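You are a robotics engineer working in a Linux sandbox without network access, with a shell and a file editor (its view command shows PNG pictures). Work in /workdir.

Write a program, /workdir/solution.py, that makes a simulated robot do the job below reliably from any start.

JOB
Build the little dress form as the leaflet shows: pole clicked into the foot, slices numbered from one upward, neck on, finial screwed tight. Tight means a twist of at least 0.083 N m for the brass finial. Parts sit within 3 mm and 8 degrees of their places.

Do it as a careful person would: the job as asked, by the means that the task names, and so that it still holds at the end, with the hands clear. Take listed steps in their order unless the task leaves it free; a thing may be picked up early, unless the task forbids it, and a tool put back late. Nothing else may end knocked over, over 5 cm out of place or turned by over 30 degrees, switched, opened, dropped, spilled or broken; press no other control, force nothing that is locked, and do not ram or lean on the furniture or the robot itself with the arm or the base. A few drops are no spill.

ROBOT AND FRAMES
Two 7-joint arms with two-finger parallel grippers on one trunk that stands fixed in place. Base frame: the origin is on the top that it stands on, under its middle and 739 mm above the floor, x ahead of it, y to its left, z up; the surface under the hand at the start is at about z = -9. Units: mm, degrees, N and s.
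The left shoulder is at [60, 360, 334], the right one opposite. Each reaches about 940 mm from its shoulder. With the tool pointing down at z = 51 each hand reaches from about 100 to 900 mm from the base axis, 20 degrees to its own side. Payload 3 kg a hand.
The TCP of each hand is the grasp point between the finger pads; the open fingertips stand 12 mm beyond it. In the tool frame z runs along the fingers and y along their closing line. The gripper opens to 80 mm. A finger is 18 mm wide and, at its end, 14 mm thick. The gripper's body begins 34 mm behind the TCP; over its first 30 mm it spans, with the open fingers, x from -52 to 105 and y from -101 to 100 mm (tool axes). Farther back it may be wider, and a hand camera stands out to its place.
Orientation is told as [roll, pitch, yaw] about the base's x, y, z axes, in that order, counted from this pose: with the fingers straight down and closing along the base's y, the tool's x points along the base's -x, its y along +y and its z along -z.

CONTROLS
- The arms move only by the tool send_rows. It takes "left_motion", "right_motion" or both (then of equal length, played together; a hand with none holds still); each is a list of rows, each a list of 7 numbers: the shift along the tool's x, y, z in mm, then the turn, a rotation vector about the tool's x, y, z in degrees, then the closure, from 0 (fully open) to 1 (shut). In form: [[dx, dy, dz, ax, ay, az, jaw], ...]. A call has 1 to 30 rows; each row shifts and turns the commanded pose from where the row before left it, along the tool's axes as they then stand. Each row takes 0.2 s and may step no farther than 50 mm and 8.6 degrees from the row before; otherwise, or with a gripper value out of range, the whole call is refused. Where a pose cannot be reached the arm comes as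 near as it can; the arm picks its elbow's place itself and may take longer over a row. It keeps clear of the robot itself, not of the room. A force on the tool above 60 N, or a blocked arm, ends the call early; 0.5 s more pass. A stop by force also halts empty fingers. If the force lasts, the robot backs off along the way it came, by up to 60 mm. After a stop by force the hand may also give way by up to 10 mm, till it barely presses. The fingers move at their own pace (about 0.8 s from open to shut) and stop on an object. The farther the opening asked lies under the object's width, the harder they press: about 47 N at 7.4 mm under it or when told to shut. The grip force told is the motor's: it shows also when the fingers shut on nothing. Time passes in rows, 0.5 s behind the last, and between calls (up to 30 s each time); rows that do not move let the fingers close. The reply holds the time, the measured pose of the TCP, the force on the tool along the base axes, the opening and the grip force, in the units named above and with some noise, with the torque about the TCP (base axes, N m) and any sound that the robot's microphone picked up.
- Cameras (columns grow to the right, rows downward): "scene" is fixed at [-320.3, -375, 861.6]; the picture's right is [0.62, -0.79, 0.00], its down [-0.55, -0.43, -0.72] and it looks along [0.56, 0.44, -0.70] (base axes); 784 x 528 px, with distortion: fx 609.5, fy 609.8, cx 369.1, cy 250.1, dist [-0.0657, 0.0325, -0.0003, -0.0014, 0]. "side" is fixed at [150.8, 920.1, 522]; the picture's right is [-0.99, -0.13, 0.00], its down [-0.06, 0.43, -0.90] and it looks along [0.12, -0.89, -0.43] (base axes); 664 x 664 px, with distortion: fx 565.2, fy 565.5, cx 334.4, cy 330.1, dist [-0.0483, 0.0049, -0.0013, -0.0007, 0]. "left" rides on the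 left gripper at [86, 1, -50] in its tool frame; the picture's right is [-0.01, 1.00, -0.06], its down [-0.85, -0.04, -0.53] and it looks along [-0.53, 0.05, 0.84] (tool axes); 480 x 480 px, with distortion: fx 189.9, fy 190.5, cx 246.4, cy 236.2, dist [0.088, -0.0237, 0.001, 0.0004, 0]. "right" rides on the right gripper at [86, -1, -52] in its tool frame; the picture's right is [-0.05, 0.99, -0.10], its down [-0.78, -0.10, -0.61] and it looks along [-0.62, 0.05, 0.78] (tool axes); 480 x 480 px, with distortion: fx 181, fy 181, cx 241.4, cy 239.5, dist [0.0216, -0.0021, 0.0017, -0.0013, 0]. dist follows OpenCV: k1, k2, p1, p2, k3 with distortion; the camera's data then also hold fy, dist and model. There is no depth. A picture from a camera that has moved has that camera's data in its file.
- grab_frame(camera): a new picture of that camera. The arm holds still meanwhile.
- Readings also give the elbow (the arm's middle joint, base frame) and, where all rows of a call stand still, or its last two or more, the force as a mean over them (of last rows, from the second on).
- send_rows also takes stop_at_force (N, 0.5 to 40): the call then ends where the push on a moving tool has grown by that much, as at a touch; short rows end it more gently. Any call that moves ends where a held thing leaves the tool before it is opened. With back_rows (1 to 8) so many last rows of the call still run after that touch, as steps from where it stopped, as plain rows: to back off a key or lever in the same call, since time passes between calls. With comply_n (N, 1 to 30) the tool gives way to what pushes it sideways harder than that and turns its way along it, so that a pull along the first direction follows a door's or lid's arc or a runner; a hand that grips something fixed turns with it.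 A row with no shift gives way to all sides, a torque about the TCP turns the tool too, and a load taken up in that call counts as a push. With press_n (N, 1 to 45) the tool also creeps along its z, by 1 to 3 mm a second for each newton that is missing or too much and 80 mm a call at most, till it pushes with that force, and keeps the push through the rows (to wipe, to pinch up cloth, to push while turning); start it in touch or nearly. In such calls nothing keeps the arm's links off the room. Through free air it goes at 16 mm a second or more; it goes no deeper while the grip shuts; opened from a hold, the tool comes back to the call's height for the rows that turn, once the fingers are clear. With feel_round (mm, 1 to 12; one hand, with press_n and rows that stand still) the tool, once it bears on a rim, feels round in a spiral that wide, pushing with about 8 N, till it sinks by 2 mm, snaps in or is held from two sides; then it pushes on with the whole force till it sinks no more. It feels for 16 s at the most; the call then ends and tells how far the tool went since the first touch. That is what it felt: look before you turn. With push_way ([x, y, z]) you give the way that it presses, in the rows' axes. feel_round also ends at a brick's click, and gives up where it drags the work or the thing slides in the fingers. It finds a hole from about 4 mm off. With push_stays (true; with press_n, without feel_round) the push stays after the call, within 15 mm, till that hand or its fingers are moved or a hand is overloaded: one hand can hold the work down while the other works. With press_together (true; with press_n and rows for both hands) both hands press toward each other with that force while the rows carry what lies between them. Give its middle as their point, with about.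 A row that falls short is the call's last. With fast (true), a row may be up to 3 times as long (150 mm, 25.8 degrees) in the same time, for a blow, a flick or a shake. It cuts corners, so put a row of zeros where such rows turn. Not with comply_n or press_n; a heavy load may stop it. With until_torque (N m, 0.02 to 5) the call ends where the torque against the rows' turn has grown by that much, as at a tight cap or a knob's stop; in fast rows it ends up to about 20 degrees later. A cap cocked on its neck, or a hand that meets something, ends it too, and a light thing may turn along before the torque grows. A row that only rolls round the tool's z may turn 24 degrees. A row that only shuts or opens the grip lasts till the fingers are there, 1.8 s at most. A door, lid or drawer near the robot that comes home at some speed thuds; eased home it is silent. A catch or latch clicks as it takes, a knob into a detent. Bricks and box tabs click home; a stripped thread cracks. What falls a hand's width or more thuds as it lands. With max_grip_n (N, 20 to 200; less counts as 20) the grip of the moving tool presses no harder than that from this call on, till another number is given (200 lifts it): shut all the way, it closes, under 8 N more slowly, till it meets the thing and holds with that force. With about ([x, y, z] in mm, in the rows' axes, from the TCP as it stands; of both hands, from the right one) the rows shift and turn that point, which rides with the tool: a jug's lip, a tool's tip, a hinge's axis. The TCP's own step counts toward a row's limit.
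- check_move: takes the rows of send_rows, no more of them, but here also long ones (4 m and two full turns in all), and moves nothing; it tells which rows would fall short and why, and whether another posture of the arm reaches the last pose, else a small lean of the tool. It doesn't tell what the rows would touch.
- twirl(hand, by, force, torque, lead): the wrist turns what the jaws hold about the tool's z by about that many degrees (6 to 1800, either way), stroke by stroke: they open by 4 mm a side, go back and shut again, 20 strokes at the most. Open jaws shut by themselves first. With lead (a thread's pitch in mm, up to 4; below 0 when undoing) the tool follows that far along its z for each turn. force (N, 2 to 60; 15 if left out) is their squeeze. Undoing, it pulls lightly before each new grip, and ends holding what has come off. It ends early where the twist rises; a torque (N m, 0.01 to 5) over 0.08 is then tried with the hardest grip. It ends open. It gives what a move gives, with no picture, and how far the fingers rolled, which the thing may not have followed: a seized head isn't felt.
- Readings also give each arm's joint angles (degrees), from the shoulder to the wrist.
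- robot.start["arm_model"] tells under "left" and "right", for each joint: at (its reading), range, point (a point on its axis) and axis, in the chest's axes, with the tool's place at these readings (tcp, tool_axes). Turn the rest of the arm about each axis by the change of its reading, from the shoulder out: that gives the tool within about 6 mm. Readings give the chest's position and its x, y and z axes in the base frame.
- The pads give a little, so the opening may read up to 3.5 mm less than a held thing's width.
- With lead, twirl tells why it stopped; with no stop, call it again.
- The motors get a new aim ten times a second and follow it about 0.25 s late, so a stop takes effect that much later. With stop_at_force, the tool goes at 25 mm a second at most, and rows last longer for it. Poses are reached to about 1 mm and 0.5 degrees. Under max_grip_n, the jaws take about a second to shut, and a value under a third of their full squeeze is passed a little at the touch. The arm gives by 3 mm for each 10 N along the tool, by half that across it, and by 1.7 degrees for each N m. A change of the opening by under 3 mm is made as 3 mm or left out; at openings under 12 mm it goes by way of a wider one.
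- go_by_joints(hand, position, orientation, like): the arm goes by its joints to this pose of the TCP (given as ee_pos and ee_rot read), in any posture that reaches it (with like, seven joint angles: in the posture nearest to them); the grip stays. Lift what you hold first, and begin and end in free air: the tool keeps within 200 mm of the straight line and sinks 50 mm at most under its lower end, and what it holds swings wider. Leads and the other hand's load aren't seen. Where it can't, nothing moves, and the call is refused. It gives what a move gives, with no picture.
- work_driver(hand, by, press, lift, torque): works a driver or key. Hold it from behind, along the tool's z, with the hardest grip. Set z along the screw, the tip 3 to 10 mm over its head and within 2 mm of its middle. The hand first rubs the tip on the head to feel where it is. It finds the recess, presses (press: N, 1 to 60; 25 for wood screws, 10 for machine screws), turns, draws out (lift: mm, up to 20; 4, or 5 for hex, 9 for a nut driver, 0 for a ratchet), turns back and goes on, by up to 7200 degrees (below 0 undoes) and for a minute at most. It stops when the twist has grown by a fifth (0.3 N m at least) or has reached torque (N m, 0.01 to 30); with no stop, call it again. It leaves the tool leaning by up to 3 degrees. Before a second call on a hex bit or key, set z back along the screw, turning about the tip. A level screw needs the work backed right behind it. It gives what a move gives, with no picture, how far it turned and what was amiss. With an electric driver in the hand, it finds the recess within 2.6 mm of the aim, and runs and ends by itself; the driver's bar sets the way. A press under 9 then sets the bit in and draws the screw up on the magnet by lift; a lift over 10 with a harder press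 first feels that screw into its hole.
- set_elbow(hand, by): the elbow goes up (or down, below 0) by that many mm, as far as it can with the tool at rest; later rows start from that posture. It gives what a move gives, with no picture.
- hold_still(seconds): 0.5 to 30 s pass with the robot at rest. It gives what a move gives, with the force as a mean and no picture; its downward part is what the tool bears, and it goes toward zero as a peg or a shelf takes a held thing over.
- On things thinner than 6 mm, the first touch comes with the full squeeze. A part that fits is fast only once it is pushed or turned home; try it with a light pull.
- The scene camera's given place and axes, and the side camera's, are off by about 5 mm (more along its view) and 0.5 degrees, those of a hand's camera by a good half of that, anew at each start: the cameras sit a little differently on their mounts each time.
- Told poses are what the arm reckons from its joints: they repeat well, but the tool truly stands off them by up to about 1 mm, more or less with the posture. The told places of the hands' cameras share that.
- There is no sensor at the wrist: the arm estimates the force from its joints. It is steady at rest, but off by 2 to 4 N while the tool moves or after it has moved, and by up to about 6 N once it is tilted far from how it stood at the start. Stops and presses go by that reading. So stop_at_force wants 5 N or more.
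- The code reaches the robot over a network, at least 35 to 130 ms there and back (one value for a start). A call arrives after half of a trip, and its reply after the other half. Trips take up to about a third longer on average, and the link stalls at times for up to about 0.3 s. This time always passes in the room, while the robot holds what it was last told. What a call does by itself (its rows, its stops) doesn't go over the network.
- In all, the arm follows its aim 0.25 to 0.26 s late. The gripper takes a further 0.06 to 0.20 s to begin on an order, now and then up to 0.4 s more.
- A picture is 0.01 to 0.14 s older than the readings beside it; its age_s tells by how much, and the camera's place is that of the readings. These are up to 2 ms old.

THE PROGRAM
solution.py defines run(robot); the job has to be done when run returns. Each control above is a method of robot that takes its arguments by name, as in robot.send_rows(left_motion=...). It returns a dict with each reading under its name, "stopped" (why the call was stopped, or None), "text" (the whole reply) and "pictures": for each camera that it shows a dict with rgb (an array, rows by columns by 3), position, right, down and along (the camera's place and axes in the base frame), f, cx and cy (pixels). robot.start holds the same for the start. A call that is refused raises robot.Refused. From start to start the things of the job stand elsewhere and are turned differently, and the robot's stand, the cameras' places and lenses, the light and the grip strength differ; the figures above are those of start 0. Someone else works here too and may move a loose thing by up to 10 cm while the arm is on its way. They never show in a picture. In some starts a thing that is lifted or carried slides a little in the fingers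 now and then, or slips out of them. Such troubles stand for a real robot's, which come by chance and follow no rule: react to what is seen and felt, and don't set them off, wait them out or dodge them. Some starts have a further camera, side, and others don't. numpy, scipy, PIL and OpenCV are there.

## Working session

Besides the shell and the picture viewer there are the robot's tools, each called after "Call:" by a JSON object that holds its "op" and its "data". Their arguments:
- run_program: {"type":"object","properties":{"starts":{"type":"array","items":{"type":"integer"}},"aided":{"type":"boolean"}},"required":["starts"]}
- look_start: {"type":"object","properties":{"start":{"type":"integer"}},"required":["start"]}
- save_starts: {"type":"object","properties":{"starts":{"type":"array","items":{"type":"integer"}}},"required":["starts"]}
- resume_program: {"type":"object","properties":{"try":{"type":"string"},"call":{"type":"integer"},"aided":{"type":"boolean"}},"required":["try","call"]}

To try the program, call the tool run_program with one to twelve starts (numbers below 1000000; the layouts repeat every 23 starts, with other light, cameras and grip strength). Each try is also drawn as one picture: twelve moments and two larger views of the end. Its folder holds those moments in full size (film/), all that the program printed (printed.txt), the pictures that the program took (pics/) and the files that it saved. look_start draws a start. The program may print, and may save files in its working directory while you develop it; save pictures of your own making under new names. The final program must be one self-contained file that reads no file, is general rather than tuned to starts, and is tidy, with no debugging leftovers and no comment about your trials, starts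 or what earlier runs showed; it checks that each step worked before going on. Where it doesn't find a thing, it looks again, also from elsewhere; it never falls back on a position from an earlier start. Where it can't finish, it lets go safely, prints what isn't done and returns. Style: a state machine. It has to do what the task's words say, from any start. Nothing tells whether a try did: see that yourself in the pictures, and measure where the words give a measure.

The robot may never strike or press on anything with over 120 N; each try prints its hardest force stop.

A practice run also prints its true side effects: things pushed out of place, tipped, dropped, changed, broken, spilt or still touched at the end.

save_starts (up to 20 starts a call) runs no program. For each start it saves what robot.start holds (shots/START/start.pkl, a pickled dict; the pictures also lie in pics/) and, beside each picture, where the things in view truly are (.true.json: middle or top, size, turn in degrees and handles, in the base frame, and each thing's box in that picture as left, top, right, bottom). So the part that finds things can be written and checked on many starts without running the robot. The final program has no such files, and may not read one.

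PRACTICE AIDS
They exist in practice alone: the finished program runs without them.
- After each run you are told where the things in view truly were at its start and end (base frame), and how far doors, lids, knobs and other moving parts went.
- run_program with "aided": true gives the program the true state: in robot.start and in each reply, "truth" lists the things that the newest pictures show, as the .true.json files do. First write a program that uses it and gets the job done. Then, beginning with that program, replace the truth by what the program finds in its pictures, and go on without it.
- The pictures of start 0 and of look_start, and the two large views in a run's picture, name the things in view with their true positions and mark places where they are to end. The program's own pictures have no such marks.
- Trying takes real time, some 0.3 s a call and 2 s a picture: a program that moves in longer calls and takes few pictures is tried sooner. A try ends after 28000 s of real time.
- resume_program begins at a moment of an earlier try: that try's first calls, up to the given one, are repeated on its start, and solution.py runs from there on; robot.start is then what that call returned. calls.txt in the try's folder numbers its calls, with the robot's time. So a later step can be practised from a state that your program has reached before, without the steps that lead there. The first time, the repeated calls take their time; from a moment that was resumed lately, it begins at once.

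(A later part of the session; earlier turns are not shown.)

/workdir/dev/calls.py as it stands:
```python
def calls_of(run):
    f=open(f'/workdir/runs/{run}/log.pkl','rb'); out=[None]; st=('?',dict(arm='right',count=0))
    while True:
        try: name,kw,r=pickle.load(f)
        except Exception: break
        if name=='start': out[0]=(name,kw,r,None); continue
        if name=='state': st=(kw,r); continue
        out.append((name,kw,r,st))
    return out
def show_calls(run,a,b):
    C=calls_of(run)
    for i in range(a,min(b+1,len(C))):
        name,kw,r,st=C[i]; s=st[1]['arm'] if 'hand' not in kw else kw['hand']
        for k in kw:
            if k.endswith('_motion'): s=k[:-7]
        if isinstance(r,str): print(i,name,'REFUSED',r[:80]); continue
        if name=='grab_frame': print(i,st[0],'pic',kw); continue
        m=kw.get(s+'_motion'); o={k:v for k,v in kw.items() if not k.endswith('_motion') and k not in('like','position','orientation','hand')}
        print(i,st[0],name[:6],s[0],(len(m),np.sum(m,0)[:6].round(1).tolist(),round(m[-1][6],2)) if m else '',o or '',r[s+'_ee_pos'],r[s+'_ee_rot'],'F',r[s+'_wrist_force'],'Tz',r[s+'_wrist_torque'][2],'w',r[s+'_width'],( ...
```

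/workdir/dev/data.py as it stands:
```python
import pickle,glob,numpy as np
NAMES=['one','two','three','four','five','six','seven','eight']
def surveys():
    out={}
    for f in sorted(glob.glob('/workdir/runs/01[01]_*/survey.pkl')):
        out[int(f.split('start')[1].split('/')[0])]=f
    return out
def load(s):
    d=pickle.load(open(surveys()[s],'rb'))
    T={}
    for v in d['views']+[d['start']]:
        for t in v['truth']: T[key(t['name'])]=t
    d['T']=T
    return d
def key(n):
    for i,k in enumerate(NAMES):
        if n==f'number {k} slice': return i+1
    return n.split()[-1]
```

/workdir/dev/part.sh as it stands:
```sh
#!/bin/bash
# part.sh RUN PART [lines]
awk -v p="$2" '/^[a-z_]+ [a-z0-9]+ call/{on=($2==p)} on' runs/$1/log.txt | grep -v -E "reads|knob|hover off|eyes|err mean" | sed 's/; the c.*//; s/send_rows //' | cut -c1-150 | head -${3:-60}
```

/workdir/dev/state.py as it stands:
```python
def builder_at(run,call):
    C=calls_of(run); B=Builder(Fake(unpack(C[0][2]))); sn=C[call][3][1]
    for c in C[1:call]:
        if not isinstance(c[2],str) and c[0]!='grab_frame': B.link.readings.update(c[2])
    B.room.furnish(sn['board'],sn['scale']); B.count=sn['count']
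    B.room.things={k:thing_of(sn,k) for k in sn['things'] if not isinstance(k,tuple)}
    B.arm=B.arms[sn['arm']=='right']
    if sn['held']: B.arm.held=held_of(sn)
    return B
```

```bash
cd /workdir && sed -n 215,300p runs/059_start1060/log.txt | cut -c1-220; cat dev/wrap.py
```

```text
screw finial call 290 pic 54 t 431.5
tighten finial call 293 pic 54 t 440.4
   twist 0.02/0.06 [2.3 1.1 0.1] [396.7 -52.4 204.2] 85.5
regrip finial call 297 pic 54 t 444.9
screw finial call 301 pic 54 t 452.5
   ! 303 send_rows ['stopped in row 11 (right hand): the torque grew by the amount asked; the commanded pose is']
tighten finial call 303 pic 54 t 456.9
   twist 0.01/0.04 [ 0.6  0.9 -0.7] [396.8 -52.3 203.9] -88.0
regrip finial call 307 pic 54 t 461.9
screw finial call 311 pic 54 t 467.5
   ! 313 send_rows ['stopped in row 5 (right hand): the torque grew by the amount asked; the commanded pose is ']
tighten finial call 313 pic 54 t 470.2
   twist 0.01/0.04 [ 0.5  1.4 -0.1] [396.9 -52.3 205. ] -150.9
regrip finial call 317 pic 54 t 474.7
screw finial call 321 pic 54 t 479.8
tighten finial call 324 pic 54 t 488.1
   twist 0.01/0.05 [-1.   2.3 -0.7] [396.9 -52.3 204. ] 84.0
regrip finial call 328 pic 54 t 492.9
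screw finial call 332 pic 54 t 500.4
   ! 334 send_rows ['stopped in row 5 (right hand): the torque grew by the amount asked; the commanded pose is ']
tighten finial call 334 pic 54 t 502.8
   twist -0.02/0.05 [1.1 1.7 0.3] [396.4 -52.  204.8] -140.0
regrip finial call 338 pic 54 t 507.3
screw finial call 342 pic 54 t 512.5
tighten finial call 345 pic 54 t 521.0
   twist 0.02/0.06 [ 1.1  1.1 -1.7] [396.2 -52.9 204. ] 83.3
regrip finial call 349 pic 54 t 525.5
screw finial call 353 pic 54 t 533.0
tighten finial call 356 pic 54 t 543.7
   twist -0.02/0.04 [ 0.6  1.9 -0.3] [396.8 -52.3 203.9] 87.4
regrip finial call 360 pic 54 t 548.2
screw finial call 364 pic 54 t 555.7
tighten finial call 367 pic 54 t 566.0
   twist -0.01/0.04 [-0.1  2.2  0.8] [396.9 -52.3 203.5] 90.9
regrip finial call 371 pic 54 t 570.5
screw finial call 375 pic 54 t 577.8
   ! 377 send_rows ['stopped in row 4 (right hand): the torque grew by the amount asked; the commanded pose is ']
tighten finial call 377 pic 54 t 580.4
   twist -0.01/0.04 [-0.4  3.2  0. ] [396.6 -52.2 204.6] -131.8
regrip finial call 381 pic 54 t 584.9
screw finial call 385 pic 54 t 590.0
   ! 388 send_rows ['stopped in row 2 (right hand): the torque grew by the amount asked; the commanded pose is ']
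tighten finial call 388 pic 54 t 600.8
   twist -0.01/0.04 [0.7 1.5 0.1] [397.1 -52.3 204.4] 90.8
regrip finial call 392 pic 54 t 605.3
screw finial call 396 pic 54 t 612.8
   ! 398 send_rows ['stopped in row 23 (right hand): the torque grew by the amount asked; the commanded pose is']
tighten finial call 398 pic 54 t 619.2
   twist 0.07/0.04 [ 0.7  1.4 -1.3] [397.  -51.7 204. ] 8.9
regrip finial call 402 pic 54 t 623.8
screw finial call 406 pic 54 t 630.5
   ! 408 send_rows ['stopped in row 2 (right hand): the torque grew by the amount asked; the commanded pose is ']
tighten finial call 408 pic 54 t 632.4
   twist 0.07/0.04 [0.3 0.5 0.4] [397.1 -52.  203.9] -158.1
regrip finial call 412 pic 54 t 636.9
screw finial call 416 pic 54 t 642.0
   ! 418 send_rows ['stopped in row 2 (right hand): the torque grew by the amount asked; the commanded pose is ']
tighten finial call 418 pic 54 t 643.8
   twist 0.13/0.06 [ 2.7  1.8 -0.3] [396.6 -52.  204.4] -168.5
regrip finial call 422 pic 54 t 648.3
screw finial call 426 pic 54 t 653.4
   ! 428 send_rows ['stopped in row 3 (right hand): the torque grew by the amount asked; the commanded pose is ']
tighten finial call 428 pic 54 t 655.4
   twist 0.16/0.09 [0.6 0.2 1.9] [396.4 -52.4 204.9] -175.6
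regrip finial call 432 pic 54 t 659.9
screw finial call 435 pic 54 t 664.2
   ! 437 send_rows ['stopped in row 2 (right hand): the torque grew by the amount asked; the commanded pose is ']
tighten finial call 437 pic 54 t 665.9
   twist 0.27/0.04 [ 0.6  0.  -0.5] [396.6 -51.9 204.5] -166.1
regrip finial call 441 pic 54 t 670.4
screw finial call 445 pic 54 t 675.5
   ! 447 send_rows ['stopped in row 3 (right hand): the torque grew by the amount asked; the commanded pose is ']
tighten finial call 447 pic 54 t 677.3
   twist 0.07/0.04 [-0.1  0.3  0.6] [397.  -51.7 204.3] -171.4
regrip finial call 451 pic 54 t 681.8
screw finial call 454 pic 54 t 686.1
   ! 456 send_rows ['stopped in row 3 (right hand): the torque grew by the amount asked; the commanded pose is ']
tighten finial call 456 pic 54 t 688.0
   twist 0.31/0.04 [0.9 1.4 1.6] [396.1 -51.5 204.4] -156.4
The finial has taken a twist of at least 0.23 N m.
inspect finial call 459 pic 54 t 691.7
   mounted finial 0.62 [-0.04  0.73 -0.74]
leave finial call 461 pic 55 t 692.9
The dress form is built.


# ---- dev wrapper
DEBUG = True
import builtins
_out=None
def print(*a):
    global _out
    if _out is None: _out=open('log.txt','w')
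    builtins.print(*a,file=_out,flush=True)
    t=str(a[0])
    if t[:1].isupper(): builtins.print(*a)
import pickle, time, traceback
np.set_printoptions(precision=2, suppress=True, linewidth=170)
def key_(n):
    for i,k in enumerate(['one','two','three','four','five','six','seven','eight']):
        if n==f'number {k} slice': return i+1
    return n.split()[-1]
def pack(r):
    r=dict(r); r['pictures']={k:{**p,'rgb':cv2.imencode('.png',p['rgb'],[cv2.IMWRITE_PNG_COMPRESSION,1])[1]} for k,p in r.get('pictures',{}).items()}
    return r
class Spy:
    def __init__(s,robot):
        s.r=robot; s.Refused=robot.Refused; s.start=robot.start; s.n=0; s.pics=0; s.truth={}
        s.f=None if 'replay' in vars(type(robot)) else open('log.pkl','wb'); s.put(('start',{},pack(robot.start)))
    def put(s,x):
        if s.f: pickle.dump(x,s.f); s.f.flush()
    def __getattr__(s,name):
        def call(**kw):
            s.n+=1
            try: r=getattr(s.r,name)(**kw)
            except s.Refused as e:
                s.put((name,kw,str(e))); print('   !refused',s.n,name,str(e)[:110]); raise
            s.put((name,kw,pack(r))); s.pics+=name=='grab_frame'
            for t in r.get('truth',[]) if name=='grab_frame' else []: s.truth[key_(t['name'])]=t
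            odd=[l[:90] for l in r['text'].split('\n') if l.startswith(('heard','stopped','fingers rolled')) or 'leant' in l or 'short' in l]
            if odd: print('   !',s.n,name,odd)
            return r
        return call
def _state(name):
    old=getattr(Builder,name)
    def new(self):
        spy=self.link.robot; t=time.process_time()
        print(f"{name} {ORDER[min(self.count,10)]} call {spy.n} pic {spy.pics} t {self.link.readings['clock']}")
        spy.put(('state',name,dict(count=self.count,arm=self.arm.side,things={k:(b.T,b.scale) for k,b in self.room.things.items()},board=self.room.board,scale=self.room.scale,
            eyes=[a.eye.error.copy() for a in self.arms],casts=[a.eye.cast for a in self.arms],held=self.arm.held and (self.arm.held.name,self.arm.held.T),way=self.way,surveys=self.surveys,aims=[(a.aim,a.opening) for a in self.arms])))
        try: return old(self)
        finally:
            a=self.arm
            if name=='survey':
                print('   eyes',[a.eye.error[:3] for a in self.arms],'scale %.3f'%self.room.scale,'cpu %.0f'%(time.process_time()-t),{k:round(np.degrees(np.arccos(b.T[2,2].clip(-1,1)))) for k,b in self.room.things.items() if b.T[2,2]<.9995})
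                E=[b.world(b.shape.height/2*UP)-spy.truth[k]['centre'] for k,b in self.room.things.items() if k in spy.truth and k in ORDER]
                if E: print('   err mean',np.mean(E,0),'max',np.abs(E).max(0))
            if name in('fetch','line_up') and a.held:
                H=DOWN@a.held.T
                print('   held',a.side,H[:3,3],Rotation.from_matrix(H[:3,:3]).as_euler('xyz',degrees=True).round(1),'w',a.width,'tool',a.reading('ee_pos'),a.reading('ee_rot'))
            if name=='line_up' and self.way: print('   hover off',(a.T-self.way[1])[:3,3],'form',self.form.T[:3,3],'%.1f'%yaw_of(self.form.T),[spy.truth['foot'][k] for k in('centre','yaw')] if 'foot' in spy.truth else '')
    setattr(Builder,name,new)
for _s in State:
    if _s is not State.DONE: _state(_s.name.lower())
_run=run
def run(robot):
    try: _run(Spy(robot))
    except Exception: print(traceback.format_exc())
```

```bash
cd /workdir && cat dev/vt.py
```

```text
import sys; sys.path.insert(0,'/workdir/dev')
from sol import *
import sol, pickle, time
from data import load, key, surveys
def eyes_of(st): return {s:Eye(st['pictures'][s],tool_pose(st[s+'_ee_pos'],st[s+'_ee_rot'])) for s in ('left','right')}
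def views_of(d,eyes=None):
    eyes=eyes or eyes_of(d['start'])
    return [View(p,eyes[s],v.get('opening',80)) for v in d['views'] for s,p in v['pictures'].items()]
def true_bodies(T):
    sc=T['board']['size'][0]/656 if 'board' in T else T['pole']['size'][2]/167.2
    B={}
    for k,t in T.items():
        if k not in SHAPES or k in ('board','leaflet'): continue
        z=t['foot_top_z'][0] if t['tilt']<1 else t['centre'][2]-SHAPES[k].height*sc/2
        B[k]=Body(k,SHAPES[k],pose([*t['centre'][:2],z],(0,0,t['yaw'])),sc)
    B['holder']=Body('holder',SHAPES['holder'],moved(B['pole'].T,(0,0,-4)),sc)
    return B
def draw(view,bodies,centre=None,half=60,size=300,others=(),dots=True):
    c=view.project(np.array(centre,float))[0] if centre is not None else np.array([240,240.])
    k=size/(2*half); M=np.array([[k,0,size/2-k*c[0]],[0,k,size/2-k*c[1]]])
    im=cv2.warpAffine(view.image.astype('u1'),M,(size,size),flags=cv2.INTER_CUBIC)
    for b in bodies if dots else []:
        e=Edges(view,b,[*bodies,*others])
        if not len(e): continue
        pts,px,n,_=e.geometry(view,b); off,tr=e.match(view,px,n,2)
        for p,o,t in zip(px@M[:,:2].T+M[:,2],off,tr):
            cv2.circle(im,tuple((p*8).astype(int)),6,(0,255,0) if abs(o)<.8 and t>.3 else (255,0,0),-1,cv2.LINE_AA,3)
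    return im
def near(view,b,size=300,**kw):
    c=b.world(np.array([0,0,b.shape.height/2])); r=norm(b.shape.points-[0,0,b.shape.height/2],axis=1).max()
    half=1.25*r*view.focal[0]/max(30,(c-view.place)@view.T[:3,2])
    return draw(view,[b],c,half,size,**kw)
def save(ims,cols,name='a'):
    ims=list(ims)+[ims[0]*0]*(-len(ims)%cols)
    cv2.imwrite(f'/workdir/pics/{name}.png',np.vstack([np.hstack(ims[i:i+cols]) for i in range(0,len(ims),cols)])[...,::-1])
def label(im,t):
    cv2.putText(im,str(t),(3,14),0,.45,(255,255,0),1,cv2.LINE_AA); return im
def close(run='014_start35'):
    d=pickle.load(open(f'/workdir/runs/{run}/close.pkl','rb')); V=views_of(d); B=true_bodies(d['T'])
    return d,V,B
def near_views(V,b,n=3):
    c=b.world(np.array([[0,0,b.shape.height*(.9 if b.name=='pole' else .5)]]))
    return sorted([v for v in V if v.shows(c)[0] and np.abs(v.project(c)[0]-240).max()<190],key=lambda v:norm(v.place-c))[:n]
def stock(V,verbose=False):
    room=Room([np.array([60,360,334.]),np.array([60,-360,334.])])
    board=find_board(V); room.furnish(board.T,board.scale)
    foot=room.things['foot']=find_foot(V,room)
    T=board.T@pose(HOLDER_ON_BOARD*board.scale,(0,0,90))
    room.things['holder']=Body('holder',SHAPES['holder'],T,board.scale)
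    room.things['pole']=Body('pole',SHAPES['pole'],moved(T,(0,0,4)),board.scale)
    room.things['leaflet']=find_leaflet(V,room)
    room.things.update(find_parts(V,room,[*SLICES,'neck','finial']))
    bs=[board]+[b for k,b in room.things.items() if k!='leaflet']
    q=fit(bs,V,[LOOSE if tilt_of(b.T)>.5 else LEVEL for b in bs],calibrate=True,reaches=(3,3,2,2,1.5))
    room.furnish(board.T,board.scale)
    return room,{b.name:x for b,x in zip(bs,q)}
def report(s,room,q,T):
    bad=[];E=[]
    for k in [*SLICES,'neck','finial','foot','pole','leaflet']:
        b=room.things.get(k); t=T[k]
        if b is None: bad.append(f'{k} MISSING'); continue
        c=b.world(np.array([96.5,0,0] if k=='leaflet' else [0,0,b.shape.height/2])); e=c-t['centre']; dy=wrap(yaw_of(b.T)-t['yaw']-90*(k=='leaflet'),180)*(k!='finial')
        if k=='leaflet': e[2]=0
        E.append(e[2])
        if norm(e[:2])>(1.3 if k!='leaflet' else 5) or abs(e[2])>2.5 or abs(dy)>2.5 or abs(tilt_of(b.T)-t['tilt'])>2.5: bad.append(f"{k} {e.round(1)} yaw {dy:.1f} tilt {tilt_of(b.T):.0f}/{t['tilt']}")
    print(s,'dz %.1f'%np.median(E),'q',np.array([q.get(k,0) for k in [*SLICES,'neck','finial','foot','pole']]),bad)
exec(open('/workdir/dev/aid.py').read())
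class Fake:
    def __init__(s,st): s.start=st
def layout_room(s):
    import json,glob
    st=pickle.load(open(f'/workdir/shots/{s}/start.pkl','rb')); T={}
    for f in glob.glob(f'/workdir/shots/{s}/pics/*.true.json'):
        for t in json.load(open(f))['things']: T[key_(t['name'])]=t
    for k in surveys():
        if k%23==s: d=load(k); T=d['T']; st=d['start']
    link,room,L,R=make_arms(Fake(st)); true_room(room,T)
    for a in (L,R): link.readings[a.side+'_joint angles']=a.park_q
    return link,room,L,R,T
def why(arm,q,opening):
    m,r,l=arm.chain.cover(q,arm.hand(opening)); mv=l>=2; out=[]
    for b in arm.room.stand+arm.room.around+list(arm.room.things.values()):
        g=b.gap(m[:,mv],(r+8*(l<6))[mv]); i=np.unravel_index(g.argmin(),g.shape); out.append((round(g.min()),b.name,int(l[mv][i[1]]),m[:,mv][i].round().tolist()))
    th,sz,tl=arm.other.chain.cover(arm.other.park_q[None],HAND_ROUGH)
    ap=cdist(m.reshape(-1,3),th[0]).reshape(len(q),len(r),-1)-r[:,None]-sz; i=np.unravel_index(ap.argmin(),ap.shape); out.append((round(ap.min()-10),'other',int(l[i[1]]),int(tl[i[2]])))
    far,near=l>=5,l<=1; own=norm(m[:,far,None]-m[:,None,near],axis=-1)-r[far,None]-r[near]; out.append((round(own.min()-10),'own'))
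    return sorted(out,key=lambda x:x[0])[:2]
def unpack(r):
    r=dict(r); r['pictures']={k:{**p,'rgb':cv2.imdecode(p['rgb'],1)} for k,p in r.get('pictures',{}).items()}
    return r
def read_log(run):
    """list of pictures: dict(state, part, view, snap (state at its start), after (next state's snap), truth, call)"""
    import glob
    f=open(glob.glob(f'/workdir/runs/{run}/log.pkl')[0],'rb'); out=[]; rd={}; n=0; pend=[]
    while True:
        try: name,kw,r=pickle.load(f)
        except Exception: break
        if name=='start': st=unpack(r); rd.update(r); continue
        if name=='state':
            for p in pend: p['after']=r
            pend=[]; state,snap=kw,r; continue
        n+=1
        if isinstance(r,str): continue
        if name!='grab_frame': rd.update(r); continue
        side=kw['camera']; out.append(dict(state=state,part=ORDER[min(snap['count'],10)],snap=snap,after=snap,raw=r,side=side,width=rd[side+'_width'],call=n,start=st,k=len(pend),truth={key_(t['name']):t for t in r.get('truth',[])})); pend.append(out[-1])
    return out
def view_of(p,eye=None):
    if eye is None:
        eye=eyes_of(p['start'])[p['side']]; i=p['side']=='right'; eye.error=p['after']['eyes'][i].copy(); eye.cast=p['after']['casts'][i]
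    return View(unpack(p['raw'])['pictures'][p['side']],eye,p['width'])
def thing_of(snap,k):
    T,sc=snap['things'][k]; return Body(k,form_shape(snap['count']) if k=='form' else SHAPES[k],T.copy(),sc)
def held_of(snap): return Body(snap['held'][0],SHAPES[snap['held'][0]],snap['held'][1].copy(),snap['scale'])
def hs(b):
    H=DOWN@b.T; return np.r_[H[:3,3],Rotation.from_matrix(H[:3,:3]).as_euler('xyz',degrees=True)].round(1)
exec(open('/workdir/dev/calls.py').read())
def tours(run):
    """list of surveys: list of picture records"""
    P=[p for p in read_log(run) if p['state']=='survey']; out=[]
    for p in P:
        if p['k']==0: out.append([])
        out[-1].append(p)
    return out
def tour_views(S,after=False):
    eyes=eyes_of(S[0]['start']); sn=S[0]['after' if after else 'snap']
    for i,s in enumerate(('left','right')): eyes[s].error=sn['eyes'][i].copy(); eyes[s].cast=sn['casts'][i]
    T={}
    for p in S: T.update(p['truth'])
    return [view_of(p,eyes[p['side']]) for p in S],T
def new_room(): return Room([np.array([60,360,334.]),np.array([60,-360,334.])])
exec(open('/workdir/dev/state.py').read())
def clean_pics(run):
    import glob,json
    out=[]
    for f in sorted(glob.glob(f'/workdir/runs/{run}/pics/*.json')):
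        p=json.load(open(f)); p['rgb']=cv2.imread(f[:-4]+'png')[...,::-1].copy(); n,s=f.split('/')[-1][:-5].split('_'); out.append((int(n),s,p))
    return [o for o in out if o[0]>0]
def clean_views(run,a=0,b=10,eyes=None):
    st=pickle.load(open(f"/workdir/shots/{run.split('start')[1]}/start.pkl",'rb')); eyes=eyes or eyes_of(st)
    return [View(p,eyes[s],80) for n,s,p in clean_pics(run)[a:b]]
```

```bash
cd /workdir && cat dev/probe_head.py; cat dev/calls.py; ./py <<'E'
show_calls('059_start1060',392,460)
E
```

```text
import numpy as np
from scipy.spatial.transform import Rotation
class P:
    def __init__(s,robot,side):
        s.r=robot; s.side=side; s.last=robot.start; s.jaw=1-robot.start[side+'_width']/80; s.show('start')
    def show(s,t):
        r=s.last; k=s.side+'_'; print(t,r[k+'ee_pos'],r[k+'wrist_force'],'w',r[k+'width'],r[k+'finger_force'],(r.get('stopped') or '')[:90])
    def move(s,v,n=1,**kw):
        R=Rotation.from_euler('xyz',s.last[s.side+'_ee_rot'],degrees=True).as_matrix()@np.diag([-1,1,-1.])
        d=R.T@np.array(v,float)/n
        s.last=s.r.send_rows(**{s.side+'_motion':[[*map(float,d),0,0,0,s.jaw]]*n},**kw); s.show(f'move {v}')
    def jaws(s,w,f=200):
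        s.jaw=1-w/80; s.last=s.r.send_rows(**{s.side+'_motion':[[0]*6+[s.jaw]]*3},max_grip_n=f); s.show(f'jaws {w} {f}')
    def pic(s): s.r.grab_frame(camera=s.side)
def calls_of(run):
    f=open(f'/workdir/runs/{run}/log.pkl','rb'); out=[None]; st=('?',dict(arm='right',count=0))
    while True:
        try: name,kw,r=pickle.load(f)
        except Exception: break
        if name=='start': out[0]=(name,kw,r,None); continue
        if name=='state': st=(kw,r); continue
        out.append((name,kw,r,st))
    return out
def show_calls(run,a,b):
    C=calls_of(run)
    for i in range(a,min(b+1,len(C))):
        name,kw,r,st=C[i]; s=st[1]['arm'] if 'hand' not in kw else kw['hand']
        for k in kw:
            if k.endswith('_motion'): s=k[:-7]
        if isinstance(r,str): print(i,name,'REFUSED',r[:80]); continue
        if name=='grab_frame': print(i,st[0],'pic',kw); continue
        m=kw.get(s+'_motion'); o={k:v for k,v in kw.items() if not k.endswith('_motion') and k not in('like','position','orientation','hand')}
        print(i,st[0],name[:6],s[0],(len(m),np.sum(m,0)[:6].round(1).tolist(),round(m[-1][6],2)) if m else '',o or '',r[s+'_ee_pos'],r[s+'_ee_rot'],'F',r[s+'_wrist_force'],'Tz',r[s+'_wrist_torque'][2],'w',r[s+'_width'],(r['stopped'] or '')[:30],r.get('heard',''),'t',r['clock'])
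392 tighten send_r r (1, [-0.0, 0.0, -6.0, 0.0, -0.0, 0.0], 0.53)  [396.8, -52.3, 210.1] [0.0, -0.2, -49.8] F [1.0, 1.8, 0.0] Tz 0.05 w 37.8   t 605.3
393 regrip send_r r (13, [0.0, 0.0, 0.0, 0.0, 0.0, -260.0], 0.53)  [396.9, -51.9, 209.7] [0.2, 0.2, -149.6] F [0.5, 0.0, 0.3] Tz 0.03 w 37.8   t 608.5
394 regrip send_r r (2, [-0.7, 0.0, 5.7, 0.2, -0.1, -0.0], 0.53) {'stop_at_force': 7} [396.3, -52.1, 204.7] [0.2, 0.2, -150.0] F [1.3, 2.2, 2.3] Tz 0.09 w 37.8   t 609.5
395 regrip send_r r (3, [0.0, 0.0, 0.0, 0.0, 0.0, 0.0], 1.0) {'max_grip_n': 20} [396.5, -52.2, 204.8] [0.2, 0.2, -150.0] F [1.1, 1.8, 2.4] Tz 0.08 w 26.1   t 611.6
396 regrip send_r r (3, [0.0, 0.0, 0.0, 0.0, 0.0, 0.0], 1.0) {'max_grip_n': 30} [396.5, -52.2, 204.8] [0.2, 0.2, -150.0] F [1.2, 1.8, 2.5] Tz 0.09 w 25.8   t 612.8
397 screw send_r r (1, [-0.0, 0.0, 2.0, -0.0, 0.0, 0.0], 1.0)  [396.7, -52.1, 204.8] [0.2, 0.2, -150.0] F [-0.1, 0.6, 7.4] Tz 0.1 w 25.8   t 613.7
398 screw send_r r (30, [0.0, 0.0, 0.0, 0.0, 0.0, 240.0], 1.0) {'until_torque': 0.2} [396.7, -51.9, 204.3] [0.0, 0.1, 40.1] F [-0.1, 1.1, -0.3] Tz -0.01 w 25.8 stopped in row 23 (right hand)  t 619.2
399 tighten send_r r (1, [0.0, 0.0, 0.0, 0.0, 0.0, 0.0], 1.0)  [396.8, -51.8, 204.3] [0.0, 0.1, 40.1] F [-0.1, 1.1, -0.9] Tz 0.0 w 25.8   t 620.1
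400 tighten send_r r (4, [0.0, 0.0, 0.0, 0.0, 0.0, 8.0], 1.0)  [397.0, -51.7, 204.0] [0.0, 0.1, 32.2] F [0.9, 1.4, -1.1] Tz -0.14 w 25.8   t 621.5
401 tighten send_r r (3, [0.0, 0.0, 0.0, 0.0, 0.0, 0.0], 0.53) {'max_grip_n': 200} [397.0, -51.7, 204.0] [0.0, 0.1, 32.2] F [0.7, 1.4, -1.3] Tz -0.21 w 37.8   t 623.0
402 tighten send_r r (1, [0.0, -0.0, -6.0, -0.0, 0.0, -0.0], 0.53)  [396.9, -51.8, 209.8] [0.0, 0.1, 32.2] F [0.6, 1.3, -2.1] Tz 0.07 w 37.8   t 623.8
403 regrip send_r r (9, [0.0, 0.0, 0.0, 0.0, 0.0, -180.0], 0.53)  [396.9, -51.5, 209.5] [0.1, 0.1, -147.4] F [0.1, 1.7, -0.7] Tz 0.05 w 37.8   t 626.2
404 regrip send_r r (2, [-0.6, 0.4, 5.6, 0.0, 0.1, 0.0], 0.53) {'stop_at_force': 7} [396.5, -52.8, 204.0] [0.1, 0.1, -147.9] F [-1.2, 2.8, 0.9] Tz -0.18 w 37.8   t 627.2
405 regrip send_r r (3, [0.0, 0.0, 0.0, 0.0, 0.0, 0.0], 1.0) {'max_grip_n': 20} [396.5, -52.5, 204.1] [0.1, 0.1, -147.9] F [-1.6, 3.0, 0.9] Tz -0.16 w 26.1   t 629.2
406 regrip send_r r (3, [0.0, 0.0, 0.0, 0.0, 0.0, 0.0], 1.0) {'max_grip_n': 30} [396.5, -52.5, 204.1] [0.1, 0.1, -147.9] F [-1.5, 2.8, 0.9] Tz -0.16 w 25.8   t 630.5
407 screw send_r r (1, [-0.0, 0.0, 2.0, -0.0, -0.0, 0.0], 1.0)  [396.6, -52.3, 204.1] [0.1, 0.1, -147.9] F [-2.5, 2.0, 5.6] Tz -0.17 w 25.8   t 631.4
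408 screw send_r r (30, [0.0, 0.0, 0.0, 0.0, 0.0, 240.0], 1.0) {'until_torque': 0.2} [396.9, -51.9, 204.0] [0.1, 0.2, -152.1] F [1.6, 2.2, 0.4] Tz 0.02 w 25.8 stopped in row 2 (right hand):  t 632.4
409 tighten send_r r (1, [0.0, 0.0, -0.0, -0.0, 0.0, -0.0], 1.0)  [397.0, -51.9, 204.0] [0.1, 0.2, -152.1] F [1.4, 2.3, 0.5] Tz 0.03 w 25.8   t 633.3
410 tighten send_r r (4, [0.0, 0.0, 0.0, 0.0, 0.0, 8.0], 1.0)  [397.1, -52.0, 204.0] [0.0, 0.1, -160.0] F [0.2, 0.4, 0.7] Tz 0.3 w 25.5   t 634.7
411 tighten send_r r (3, [0.0, 0.0, 0.0, 0.0, 0.0, 0.0], 0.53) {'max_grip_n': 200} [397.1, -52.0, 203.9] [0.0, 0.1, -160.0] F [0.3, 0.5, 0.4] Tz 0.23 w 37.5   t 636.1
412 tighten send_r r (1, [0.0, 0.0, -6.0, -0.0, 0.0, -0.0], 0.53)  [397.0, -51.8, 210.5] [0.0, 0.1, -160.0] F [0.1, 2.1, -0.9] Tz 0.13 w 37.5   t 636.9
413 regrip send_r r (1, [0.0, 0.0, 0.0, 0.0, 0.0, -20.0], 0.53)  [397.0, -51.8, 210.4] [0.0, 0.1, -139.8] F [0.2, 2.2, -1.7] Tz -0.06 w 37.5   t 637.8
414 regrip send_r r (2, [-0.8, 0.2, 5.3, 0.1, -0.2, -0.0], 0.53) {'stop_at_force': 7} [395.9, -52.7, 204.7] [0.0, 0.1, -140.2] F [0.8, 0.8, -1.4] Tz -0.13 w 37.5   t 638.8
415 regrip send_r r (3, [0.0, 0.0, 0.0, 0.0, 0.0, 0.0], 1.0) {'max_grip_n': 20} [396.0, -52.6, 204.8] [0.0, 0.1, -140.2] F [1.0, 0.6, -1.1] Tz -0.13 w 25.5   t 640.8
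416 regrip send_r r (3, [0.0, 0.0, 0.0, 0.0, 0.0, 0.0], 1.0) {'max_grip_n': 30} [396.0, -52.6, 204.8] [0.0, 0.1, -140.2] F [0.9, 0.6, -1.2] Tz -0.13 w 25.5   t 642.0
417 screw send_r r (1, [0.0, 0.0, 2.0, -0.0, -0.0, -0.0], 1.0)  [396.3, -52.4, 204.7] [0.0, 0.2, -140.2] F [-0.2, -0.4, 3.9] Tz -0.12 w 25.5   t 642.9
418 screw send_r r (30, [0.0, 0.0, 0.0, 0.0, 0.0, 240.0], 1.0) {'until_torque': 0.2} [396.5, -52.1, 204.4] [0.0, 0.2, -141.8] F [3.1, 0.6, -0.8] Tz 0.22 w 25.8 stopped in row 2 (right hand):  t 643.8
419 tighten send_r r (1, [0.0, -0.0, -0.0, 0.0, 0.0, -0.0], 1.0)  [396.5, -52.1, 204.4] [0.0, 0.2, -141.8] F [3.2, 0.7, -0.9] Tz 0.21 w 25.8   t 644.6
420 tighten send_r r (4, [0.0, 0.0, 0.0, 0.0, 0.0, 8.0], 1.0)  [396.6, -52.0, 204.4] [0.0, 0.2, -149.4] F [2.9, 1.4, -0.2] Tz 0.33 w 25.8   t 646.1
421 tighten send_r r (3, [0.0, 0.0, 0.0, 0.0, 0.0, 0.0], 0.53) {'max_grip_n': 200} [396.6, -52.0, 204.4] [0.0, 0.2, -149.6] F [2.7, 1.8, -0.3] Tz 0.2 w 37.8   t 647.5
422 tighten send_r r (1, [0.0, -0.0, -6.0, -0.0, 0.0, -0.0], 0.53)  [396.3, -52.0, 210.4] [0.0, 0.2, -149.6] F [2.2, 2.1, -1.9] Tz 0.1 w 37.8   t 648.3
423 regrip send_r r (1, [0.0, 0.0, 0.0, 0.0, 0.0, -20.0], 0.53)  [396.5, -52.0, 210.2] [0.0, 0.2, -129.3] F [2.0, 2.6, 0.0] Tz -0.01 w 37.8   t 649.1
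424 regrip send_r r (2, [-0.4, 0.3, 5.7, 0.0, -0.2, -0.0], 0.53) {'stop_at_force': 7} [396.0, -53.3, 204.9] [0.0, 0.2, -129.7] F [2.7, 3.2, 1.0] Tz 0.0 w 37.8   t 650.1
425 regrip send_r r (3, [0.0, 0.0, 0.0, 0.0, 0.0, 0.0], 1.0) {'max_grip_n': 20} [396.0, -53.2, 205.0] [0.0, 0.2, -129.7] F [2.7, 3.2, 1.1] Tz -0.02 w 25.2   t 652.2
426 regrip send_r r (3, [0.0, 0.0, 0.0, 0.0, 0.0, 0.0], 1.0) {'max_grip_n': 30} [396.0, -53.2, 205.0] [0.1, 0.2, -129.7] F [2.7, 3.3, 1.1] Tz -0.03 w 25.2   t 653.4
427 screw send_r r (1, [0.0, 0.0, 2.0, -0.0, 0.0, -0.0], 1.0)  [396.2, -53.0, 205.0] [0.1, 0.3, -129.8] F [1.0, 1.9, 5.3] Tz -0.04 w 25.2   t 654.4
428 screw send_r r (30, [0.0, 0.0, 0.0, 0.0, 0.0, 240.0], 1.0) {'until_torque': 0.2} [396.3, -52.1, 205.0] [0.1, 0.4, -134.6] F [1.3, 1.1, 1.4] Tz 0.1 w 24.9 stopped in row 3 (right hand):  t 655.4
429 tighten send_r r (1, [0.0, 0.0, 0.0, 0.0, -0.0, -0.0], 1.0)  [396.3, -52.1, 205.0] [0.1, 0.4, -134.6] F [1.2, 1.3, 0.9] Tz 0.11 w 24.9   t 656.2
430 tighten send_r r (4, [0.0, 0.0, 0.0, 0.0, 0.0, 8.0], 1.0)  [396.4, -52.4, 205.0] [0.0, 0.4, -142.3] F [0.7, 1.2, 2.0] Tz 0.34 w 24.9   t 657.7
431 tighten send_r r (3, [0.0, 0.0, 0.0, 0.0, 0.0, 0.0], 0.54) {'max_grip_n': 200} [396.4, -52.4, 204.9] [0.0, 0.4, -142.6] F [0.6, 0.2, 1.9] Tz 0.18 w 36.9   t 659.1
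432 tighten send_r r (1, [0.0, 0.0, -6.0, 0.0, 0.0, -0.0], 0.54)  [396.2, -52.5, 210.7] [0.0, 0.4, -142.6] F [0.0, -0.2, -1.0] Tz 0.16 w 36.9   t 659.9
433 regrip send_r r (2, [-0.2, 0.5, 6.3, 0.0, -0.4, -0.0], 0.54) {'stop_at_force': 7} [396.5, -52.5, 204.5] [-0.2, -0.1, -142.6] F [0.1, 0.4, 0.3] Tz 0.18 w 36.9   t 660.9
434 regrip send_r r (3, [0.0, 0.0, 0.0, 0.0, 0.0, 0.0], 1.0) {'max_grip_n': 20} [396.5, -52.4, 204.6] [-0.2, -0.1, -142.6] F [-0.1, 0.4, 0.5] Tz 0.19 w 24.9   t 663.0
435 regrip send_r r (3, [0.0, 0.0, 0.0, 0.0, 0.0, 0.0], 1.0) {'max_grip_n': 30} [396.5, -52.7, 204.6] [-0.3, 0.0, -142.6] F [-0.2, 1.4, 0.5] Tz 0.18 w 24.9   t 664.2
436 screw send_r r (1, [-0.0, 0.0, 2.0, 0.0, 0.0, 0.0], 1.0)  [396.7, -52.5, 204.6] [-0.2, -0.1, -142.6] F [-0.9, 0.1, 5.1] Tz 0.16 w 24.9   t 665.0
437 screw send_r r (30, [0.0, 0.0, 0.0, 0.0, 0.0, 240.0], 1.0) {'until_torque': 0.2} [396.8, -52.3, 204.4] [0.0, 0.0, -144.3] F [0.6, -0.5, -0.5] Tz 0.06 w 24.9 stopped in row 2 (right hand):  t 665.9
438 tighten send_r r (1, [0.0, 0.0, 0.0, 0.0, 0.0, -0.0], 1.0)  [396.8, -52.3, 204.4] [0.0, 0.0, -144.3] F [0.7, -0.7, -1.0] Tz 0.06 w 24.9   t 666.8
439 tighten send_r r (4, [0.0, 0.0, 0.0, 0.0, 0.0, 8.0], 1.0)  [396.6, -51.9, 204.5] [0.0, 0.0, -151.7] F [0.4, 0.0, -0.5] Tz 0.31 w 24.9   t 668.2
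440 tighten send_r r (3, [0.0, 0.0, 0.0, 0.0, 0.0, 0.0], 0.54) {'max_grip_n': 200} [396.6, -51.9, 204.5] [0.0, 0.0, -152.2] F [0.6, 0.0, -0.5] Tz 0.04 w 36.9   t 669.6
441 tighten send_r r (1, [0.0, 0.0, -6.0, 0.0, 0.0, 0.0], 0.54)  [396.7, -52.1, 210.7] [0.0, 0.0, -152.2] F [1.5, 0.7, -2.2] Tz 0.02 w 36.9   t 670.4
442 regrip send_r r (1, [0.0, 0.0, 0.0, 0.0, 0.0, -20.0], 0.54)  [396.6, -52.0, 210.5] [0.0, 0.1, -131.9] F [0.3, 0.8, -2.3] Tz 0.11 w 36.9   t 671.2
443 regrip send_r r (2, [-0.5, -0.1, 5.7, 0.0, 0.0, 0.0], 0.54) {'stop_at_force': 7} [396.7, -52.2, 204.8] [0.0, 0.0, -132.3] F [-0.4, 2.0, 0.7] Tz 0.08 w 36.9   t 672.2
444 regrip send_r r (3, [0.0, 0.0, 0.0, 0.0, 0.0, 0.0], 1.0) {'max_grip_n': 20} [396.8, -52.2, 204.8] [0.0, 0.0, -132.3] F [-0.4, 1.9, 0.7] Tz 0.08 w 26.1   t 674.2
445 regrip send_r r (3, [0.0, 0.0, 0.0, 0.0, 0.0, 0.0], 1.0) {'max_grip_n': 30} [396.8, -52.2, 204.8] [0.0, 0.0, -132.3] F [-0.4, 2.0, 0.6] Tz 0.08 w 25.8   t 675.5
446 screw send_r r (1, [0.0, 0.0, 2.0, 0.0, 0.0, -0.0], 1.0)  [396.8, -52.1, 204.8] [0.0, 0.0, -132.3] F [-0.7, 1.7, 3.1] Tz 0.08 w 25.8   t 676.3
447 screw send_r r (30, [0.0, 0.0, 0.0, 0.0, 0.0, 240.0], 1.0) {'until_torque': 0.2} [396.9, -51.9, 204.3] [0.0, 0.1, -139.0] F [1.0, 0.8, 1.9] Tz 0.1 w 25.2 stopped in row 3 (right hand):  t 677.3
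448 tighten send_r r (1, [-0.0, 0.0, 0.0, 0.0, -0.0, -0.0], 1.0)  [396.9, -51.8, 204.3] [0.0, 0.1, -139.0] F [0.6, 0.7, 1.5] Tz 0.1 w 25.2   t 678.2
449 tighten send_r r (4, [0.0, 0.0, 0.0, 0.0, 0.0, 8.0], 1.0)  [397.1, -51.8, 204.3] [0.0, 0.1, -146.7] F [-0.1, 0.2, 0.5] Tz 0.08 w 24.9   t 679.6
450 tighten send_r r (3, [0.0, 0.0, 0.0, 0.0, 0.0, 0.0], 0.54) {'max_grip_n': 200} [397.0, -51.7, 204.3] [0.0, 0.1, -146.7] F [-0.1, 0.3, 0.6] Tz 0.01 w 36.9   t 681.0
451 tighten send_r r (1, [0.0, -0.0, -6.0, 0.0, 0.0, 0.0], 0.54)  [396.5, -51.7, 210.2] [0.0, 0.1, -146.7] F [-1.7, 1.0, -1.6] Tz 0.02 w 36.9   t 681.8
452 regrip send_r r (2, [-0.8, 0.3, 5.6, -0.0, -0.1, 0.0], 0.54) {'stop_at_force': 7} [395.9, -52.7, 204.6] [0.0, 0.1, -146.7] F [0.1, 0.9, -0.4] Tz -0.01 w 36.9   t 682.9
453 regrip send_r r (3, [0.0, 0.0, 0.0, 0.0, 0.0, 0.0], 1.0) {'max_grip_n': 20} [395.9, -52.2, 204.8] [0.0, 0.1, -147.1] F [-0.5, 0.3, 0.5] Tz 0.01 w 24.9   t 684.9
454 regrip send_r r (3, [0.0, 0.0, 0.0, 0.0, 0.0, 0.0], 1.0) {'max_grip_n': 30} [395.8, -52.2, 204.8] [0.0, 0.1, -147.1] F [0.0, 0.3, 0.5] Tz 0.02 w 24.9   t 686.1
455 screw send_r r (1, [0.0, 0.0, 2.0, 0.0, -0.0, 0.0], 1.0)  [396.1, -52.3, 204.8] [0.0, 0.1, -147.1] F [-1.1, -0.7, 5.2] Tz 0.03 w 24.9   t 686.9
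456 screw send_r r (30, [0.0, 0.0, 0.0, 0.0, 0.0, 240.0], 1.0) {'until_torque': 0.2} [396.5, -52.1, 204.5] [0.0, 0.2, -153.6] F [2.2, 1.3, 1.2] Tz 0.14 w 24.9 stopped in row 3 (right hand):  t 688.0
457 tighten send_r r (1, [0.0, 0.0, 0.0, 0.0, 0.0, 0.0], 1.0)  [396.5, -52.0, 204.5] [0.0, 0.2, -153.7] F [2.3, 0.9, 1.2] Tz 0.14 w 24.9   t 688.8
458 tighten send_r r (4, [0.0, 0.0, 0.0, 0.0, 0.0, 8.0], 1.0)  [396.1, -51.5, 204.4] [0.0, 0.2, -161.2] F [1.0, 1.2, 1.7] Tz 0.36 w 24.9   t 690.2
459 tighten send_r r (3, [0.0, 0.0, 0.0, 0.0, 0.0, 0.0], 0.54) {'max_grip_n': 200} [396.1, -51.5, 204.4] [0.0, 0.2, -161.7] F [0.9, 1.4, 1.6] Tz 0.05 w 36.9   t 691.7
460 inspect send_r r (3, [0.2, -0.0, -44.8, -0.0, -0.0, 0.0], 0.54)  [396.6, -52.1, 249.6] [0.0, 0.3, -161.7] F [1.8, 2.2, -2.7] Tz 0.14 w 36.9   t 692.9
```

```bash
cd /workdir && for r in 1060 1070 1062 1068; do echo == $r; grep "hover off" runs/059_start$r/log.txt | sed 's/.*form//' | tr '\n' ' '; echo; done; dev/part.sh 059_start1060 8 40; dev/part.sh 059_start1068 neck 90
```

```text
== 1060
 [395.06 -51.54  -0.48] -0.6   [395.62 -51.01  -0.21] -0.8   [395.63 -51.49  -0.03] -1.2   [395.44 -51.6    0.12] -1.3   [395.49 -51.54   0.21] -1.0   [395.45 -51.79   0.29] -1.0   [395.76 -51.35   0.4 ] -1.1   [396.2  -50.49   0.33] -0.7   [396.13 -51.26   0.36] -0.8   [396.48 -52.02   0.38] -0.8   [396.56 -52.34   0.52] -0.0   [396.45 -52.42   0.52] -1.4  
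== 1070
 [303.35 -76.66  -3.14] 73.8   [303.18 -76.91  -2.79] 74.4   [303.23 -77.09  -2.58] 74.6   [303.08 -77.04  -2.39] 74.6   [303.15 -77.27  -2.19] 74.8   [303.37 -76.82  -2.47] 74.8   [304.19 -76.95  -2.34] 74.5   [303.16 -76.21  -2.3 ] 75.1   [303.31 -76.83  -2.13] 74.7   [303.4  -76.93  -1.96] 75.7   [303.86 -76.86  -2.52] 75.5  
== 1062
 [334.27   4.14   1.84] 0.7   [333.72   4.42   2.17] 1.0   [334.1    3.77   2.48] 0.5   [334.24   3.73   2.74] 0.4   [334.48   3.56   2.79] 0.2   [334.24   3.46   2.82] 0.3   [334.21   3.74   2.98] 0.6   [333.66   4.34   3.08] 1.1   [334.24   3.66   3.14] 0.7   [334.24   3.66   3.14] 0.7   [333.79   4.29   3.33] 0.5   [334.31   3.43   2.65] 1.0   [333.91   4.06   2.72] 0.1  
== 1068
 [328.88 -15.74  -0.66] 83.2   [329.53 -14.73  -0.65] 79.2   [330.08 -14.93  -0.44] 83.1   [329.4  -15.26  -0.22] 82.7   [329.4  -15.26  -0.22] 82.7   [329.75 -14.86   0.29] 82.7   [330.   -14.95   0.4 ] 83.2   [329.88 -14.68   0.55] 82.6   [329.92 -14.71   0.6 ] 83.0   [329.91 -14.83   0.69] 83.1   [329.91 -14.83   0.69] 83.1   [329.73 -15.19   0.81] 82.9   [329.73 -15.19   0.81] 82.9   [329.67 -15.45   0.46] 84.4   [329.43 -15.43   0.55] 83.7   [329.25 -15.08   0.58] 85.4   [328.77 -15.36   0.67] 84.9  
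fetch 8 call 184 pic 42 t 288.4
   recognise 8 0.81
   load 1 0.7 [  0.85  -0.03 -11.31]
   load 2 0.68 [  0.85  -0.03 -11.31]
   load 3 0.66 [  0.85  -0.03 -11.31]
   held right [  0.85  -0.03 -11.31] [ -0.2   8.7 179.9] w 44.7 tool [ 334.5 -422.6   69.8] [  -1.5   13.3 -106.9]
line_up 8 call 195 pic 44 t 305.6
   load 1 0.71 [  0.57   0.02 -11.16]
   load 2 0.69 [  0.57   0.02 -11.16]
   load 3 0.67 [  0.57   0.02 -11.16]
   form 0.81 tip 0.86 [-0.08  0.05  0.01]
   held right [  0.57   0.02 -11.16] [  -0.4    8.7 -180. ] w 42.9 tool [396.9 -51.5 222.3] [-0.5  8.6 -0.8]
lower 8 call 198 pic 45 t 313.1
   ! 200 ['stopped in row 9 (right hand): the force on the tool changed by as much as was asked; the ']
   lowered 15.3 [0. 0.] off [-0.26  0.46]
   ! 203 ['stopped in row 4 (right hand): the force on the tool changed by as much as was asked; the ']
   lowered 15.5 [0. 0.] off [ 0.04 -0.24]
   ! 208 ['stopped in row 3 (right hand): the force on the tool changed by as much as was asked; the ']
   lowered 15.9 [0.8 0. ] off [0.04 0.32]
   ! 215 ['stopped in row 4 (right hand): the force on the tool changed by as much as was asked; the ']
   lowered 15.6 [0.25 0.76] off [0.54 0.34]
   ! 218 ['stopped in row 4 (right hand): the force on the tool changed by as much as was asked; the ']
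   lowered 15.2 [-0.65  0.47] off [-0.06  0.2 ]
   ! 221 ['stopped in row 3 (right hand): the force on the tool changed by as much as was asked; the ']
   lowered 15.6 [-0.65 -0.47] off [-0.56 -0.12]
   ! 226 ['stopped in row 4 (right hand): the force on the tool changed by as much as was asked; the ']
   lowered 15.8 [ 0.25 -0.76] off [ 0.14 -0.04]
LOWER: slice 8 did not go onto the form
recover 8 call 227 pic 45 t 341.6
line_up 8 call 229 pic 45 t 344.5
   load 1 0.21 [  0.89  -0.51 -12.14]
   load 2 0.7 [  0.97  -0.63 -13.83]
   load 3 0.68 [  0.98  -0.62 -13.83]
   form 0.74 tip 0.83 [-0.37  0.1   0.01]
   held right [  0.97  -0.63 -13.83] [  -9.1    9.5 -179.5] w 42.9 tool [397.5 -49.8 224.6] [-9.3  9.4 -2.6]
lower 8 call 232 pic 46 t 348.8
   lowered 36.5 [0. 0.] off [0.14 0.04]
inspect 8 call 234 pic 46 t 353.0
   mounted 8 0.68 [0.76 0.02 0.4 ]
fetch neck call 300 pic 62 t 479.2
   recognise neck 0.98
   load 1 0.9 [ -1.7    0.49 -11.75]
   held left [ -1.7    0.49 -11.75] [  0.1  -1.7 179.8] w 28.1 tool [470.3 290.6  73.8] [ -0.2  -0.1 -26.2]
line_up neck call 311 pic 64 t 493.7
   ! 312 go_by_joints ['heard: thud', 'stopped (left hand): the held thing left the tool
   held left [ -1.7    0.49 -11.75] [  0.1  -1.7 179.8] w 18.6 tool [426.8  60.5 198.7] [  0.2  -1.2 -71.2]
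LINE_UP: the left arm was stopped on its way: stopped (left hand): the held thing left the tool
recover neck call 312 pic 64 t 495.8
survey neck call 315 pic 64 t 500.1
   guess neck [243.4  278.28   9.1 ] [0.35, 0.37]
   guess finial [243.49 277.47  13.74] [0.8, 0.56]
   guess neck [435.57  79.58  13.42] [0.31, 0.82]
fetch neck call 338 pic 74 t 540.7
   recognise neck 0.73
   load 1 0.56 [ 6.52  0.12 -8.91]
   load 2 0.53 [ 6.52  0.14 -8.9 ]
   load 3 0.52 [ 6.52  0.11 -8.91]
   load 4 0.52 [ 6.51  0.11 -8.9 ]
   load 5 0.48 [  5.85  -0.28 -10.1 ]
   load 6 0.21 [11.14 -1.34 -2.09]
   held left [ 6.52  0.12 -8.91] [-29.   56.6 146.3] w 27.8 tool [426.   91.1  77.5] [  1.7 -27.4 -53.7]
line_up neck call 349 pic 76 t 572.4
   load 1 0.68 [ 7.03  0.06 -9.06]
   load 2 0.62 [ 6.99 -0.2  -9.07]
   load 3 0.59 [ 6.99 -0.2  -9.06]
   load 4 0.61 [  6.8    0.22 -10.31]
   load 5 0.62 [ 7.    0.04 -9.04]
   load 6 0.53 [ 6.08  0.3  -5.5 ]
   form 0.79 tip 0.72 [-0.01  0.02  0.06]
   held left [ 7.03  0.06 -9.06] [-29.5  57.9 145.8] w 27.8 tool [329.6 -19.9 225.6] [  1.4  62.5 -77. ]
lower neck call 353 pic 77 t 585.0
   lowered 19.7 [0. 0.] off [0.08 0.37]
   lowered 19.5 [0. 0.] off [0.18 0.27]
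   lowered 19.5 [1.21 0.7 ] off [1.26 0.36]
   lowered 19.0 [-0.29  1.37] off [0.28 0.57]
   lowered 18.8 [-1.39  0.15] off [-0.22  0.09]
   lowered 18.9 [-0.57 -1.28] off [-0.51 -0.71]
   lowered 18.9 [ 1.04 -0.94] off [ 1.06 -0.52]
LOWER: the neck did not go onto the form
recover neck call 378 pic 77 t 607.7
line_up neck call 380 pic 77 t 610.5
   load 1 0.68 [ 7.02  0.15 -9.01]
   load 2 0.66 [ 7.02  0.15 -9.01]
   load 3 0.64 [ 7.02  0.15 -9.01]
   load 4 0.61 [ 6.77 -0.05 -9.87]
   load 5 0.62 [ 6.98  0.17 -9.  ]
   load 6 0.51 [ 6.24 -0.22 -5.85]
   form 0.71 tip 0.78 [-0.07  0.17  0.06]
   held left [ 7.02  0.15 -9.01] [-30.   58.1 145.8] w 27.8 tool [329.7 -20.2 225. ] [ -0.2  62.7 -79.2]
lower neck call 383 pic 78 t 613.8
   lowered 19.7 [0. 0.] off [ 0.28 -0.25]
   lowered 19.1 [0. 0.] off [-0.02 -0.15]
   lowered 18.8 [0.4  0.69] off [0.4  0.76]
   lowered 19.4 [-0.54  0.59] off [-0.1   0.26]
   lowered 19.1 [-0.73 -0.33] off [-0.3  -0.54]
   lowered 18.9 [ 0.08 -0.8 ] off [ 0.58 -0.85]
   lowered 19.1 [ 0.78 -0.17] off [ 0.18 -0.65]
LOWER: the neck did not go onto the form
recover neck call 410 pic 78 t 638.4
set_down neck call 412 pic 78 t 641.2
   recognise neck 1.0
fetch neck call 420 pic 79 t 659.7
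   recognise neck 0.96
   load 1 0.68 [  2.13   0.08 -14.84]
   load 2 0.65 [  2.23   0.16 -14.84]
   load 3 0.47 [ -2.4    0.16 -12.73]
   held left [  2.13   0.08 -14.84] [ -0.3 -17.9  -1.6] w 28.1 tool [333.3 284.   75.2] [ 0.  17.9 77.4]
line_up neck call 430 pic 81 t 673.7
   load 1 0.62 [  2.47   0.16 -15.  ]
   load 2 0.49 [ -1.86   0.17 -13.04]
   load 3 0.46 [ -2.14   0.16 -12.89]
   load 4 0.45 [ -2.26   0.19 -12.82]
   load 5 0.36 [ -5.88   1.37 -21.19]
   load 6 0.61 [  1.57   0.11 -14.72]
   form 0.66 tip 0.77 [-0.06 -0.22  0.02]
   held left [  2.47   0.16 -15.  ] [ -0.2 -18.4   1. ] w 28.1 tool [328.6 -17.2 230.5] [ -0.2  18.2 -95.6]
lower neck call 434 pic 82 t 681.7
   lowered 27.9 [0. 0.] off [-0.04  0.04]
inspect neck call 436 pic 82 t 685.4
   mounted neck 0.91 [ 0.16  0.37 -0.84]
```

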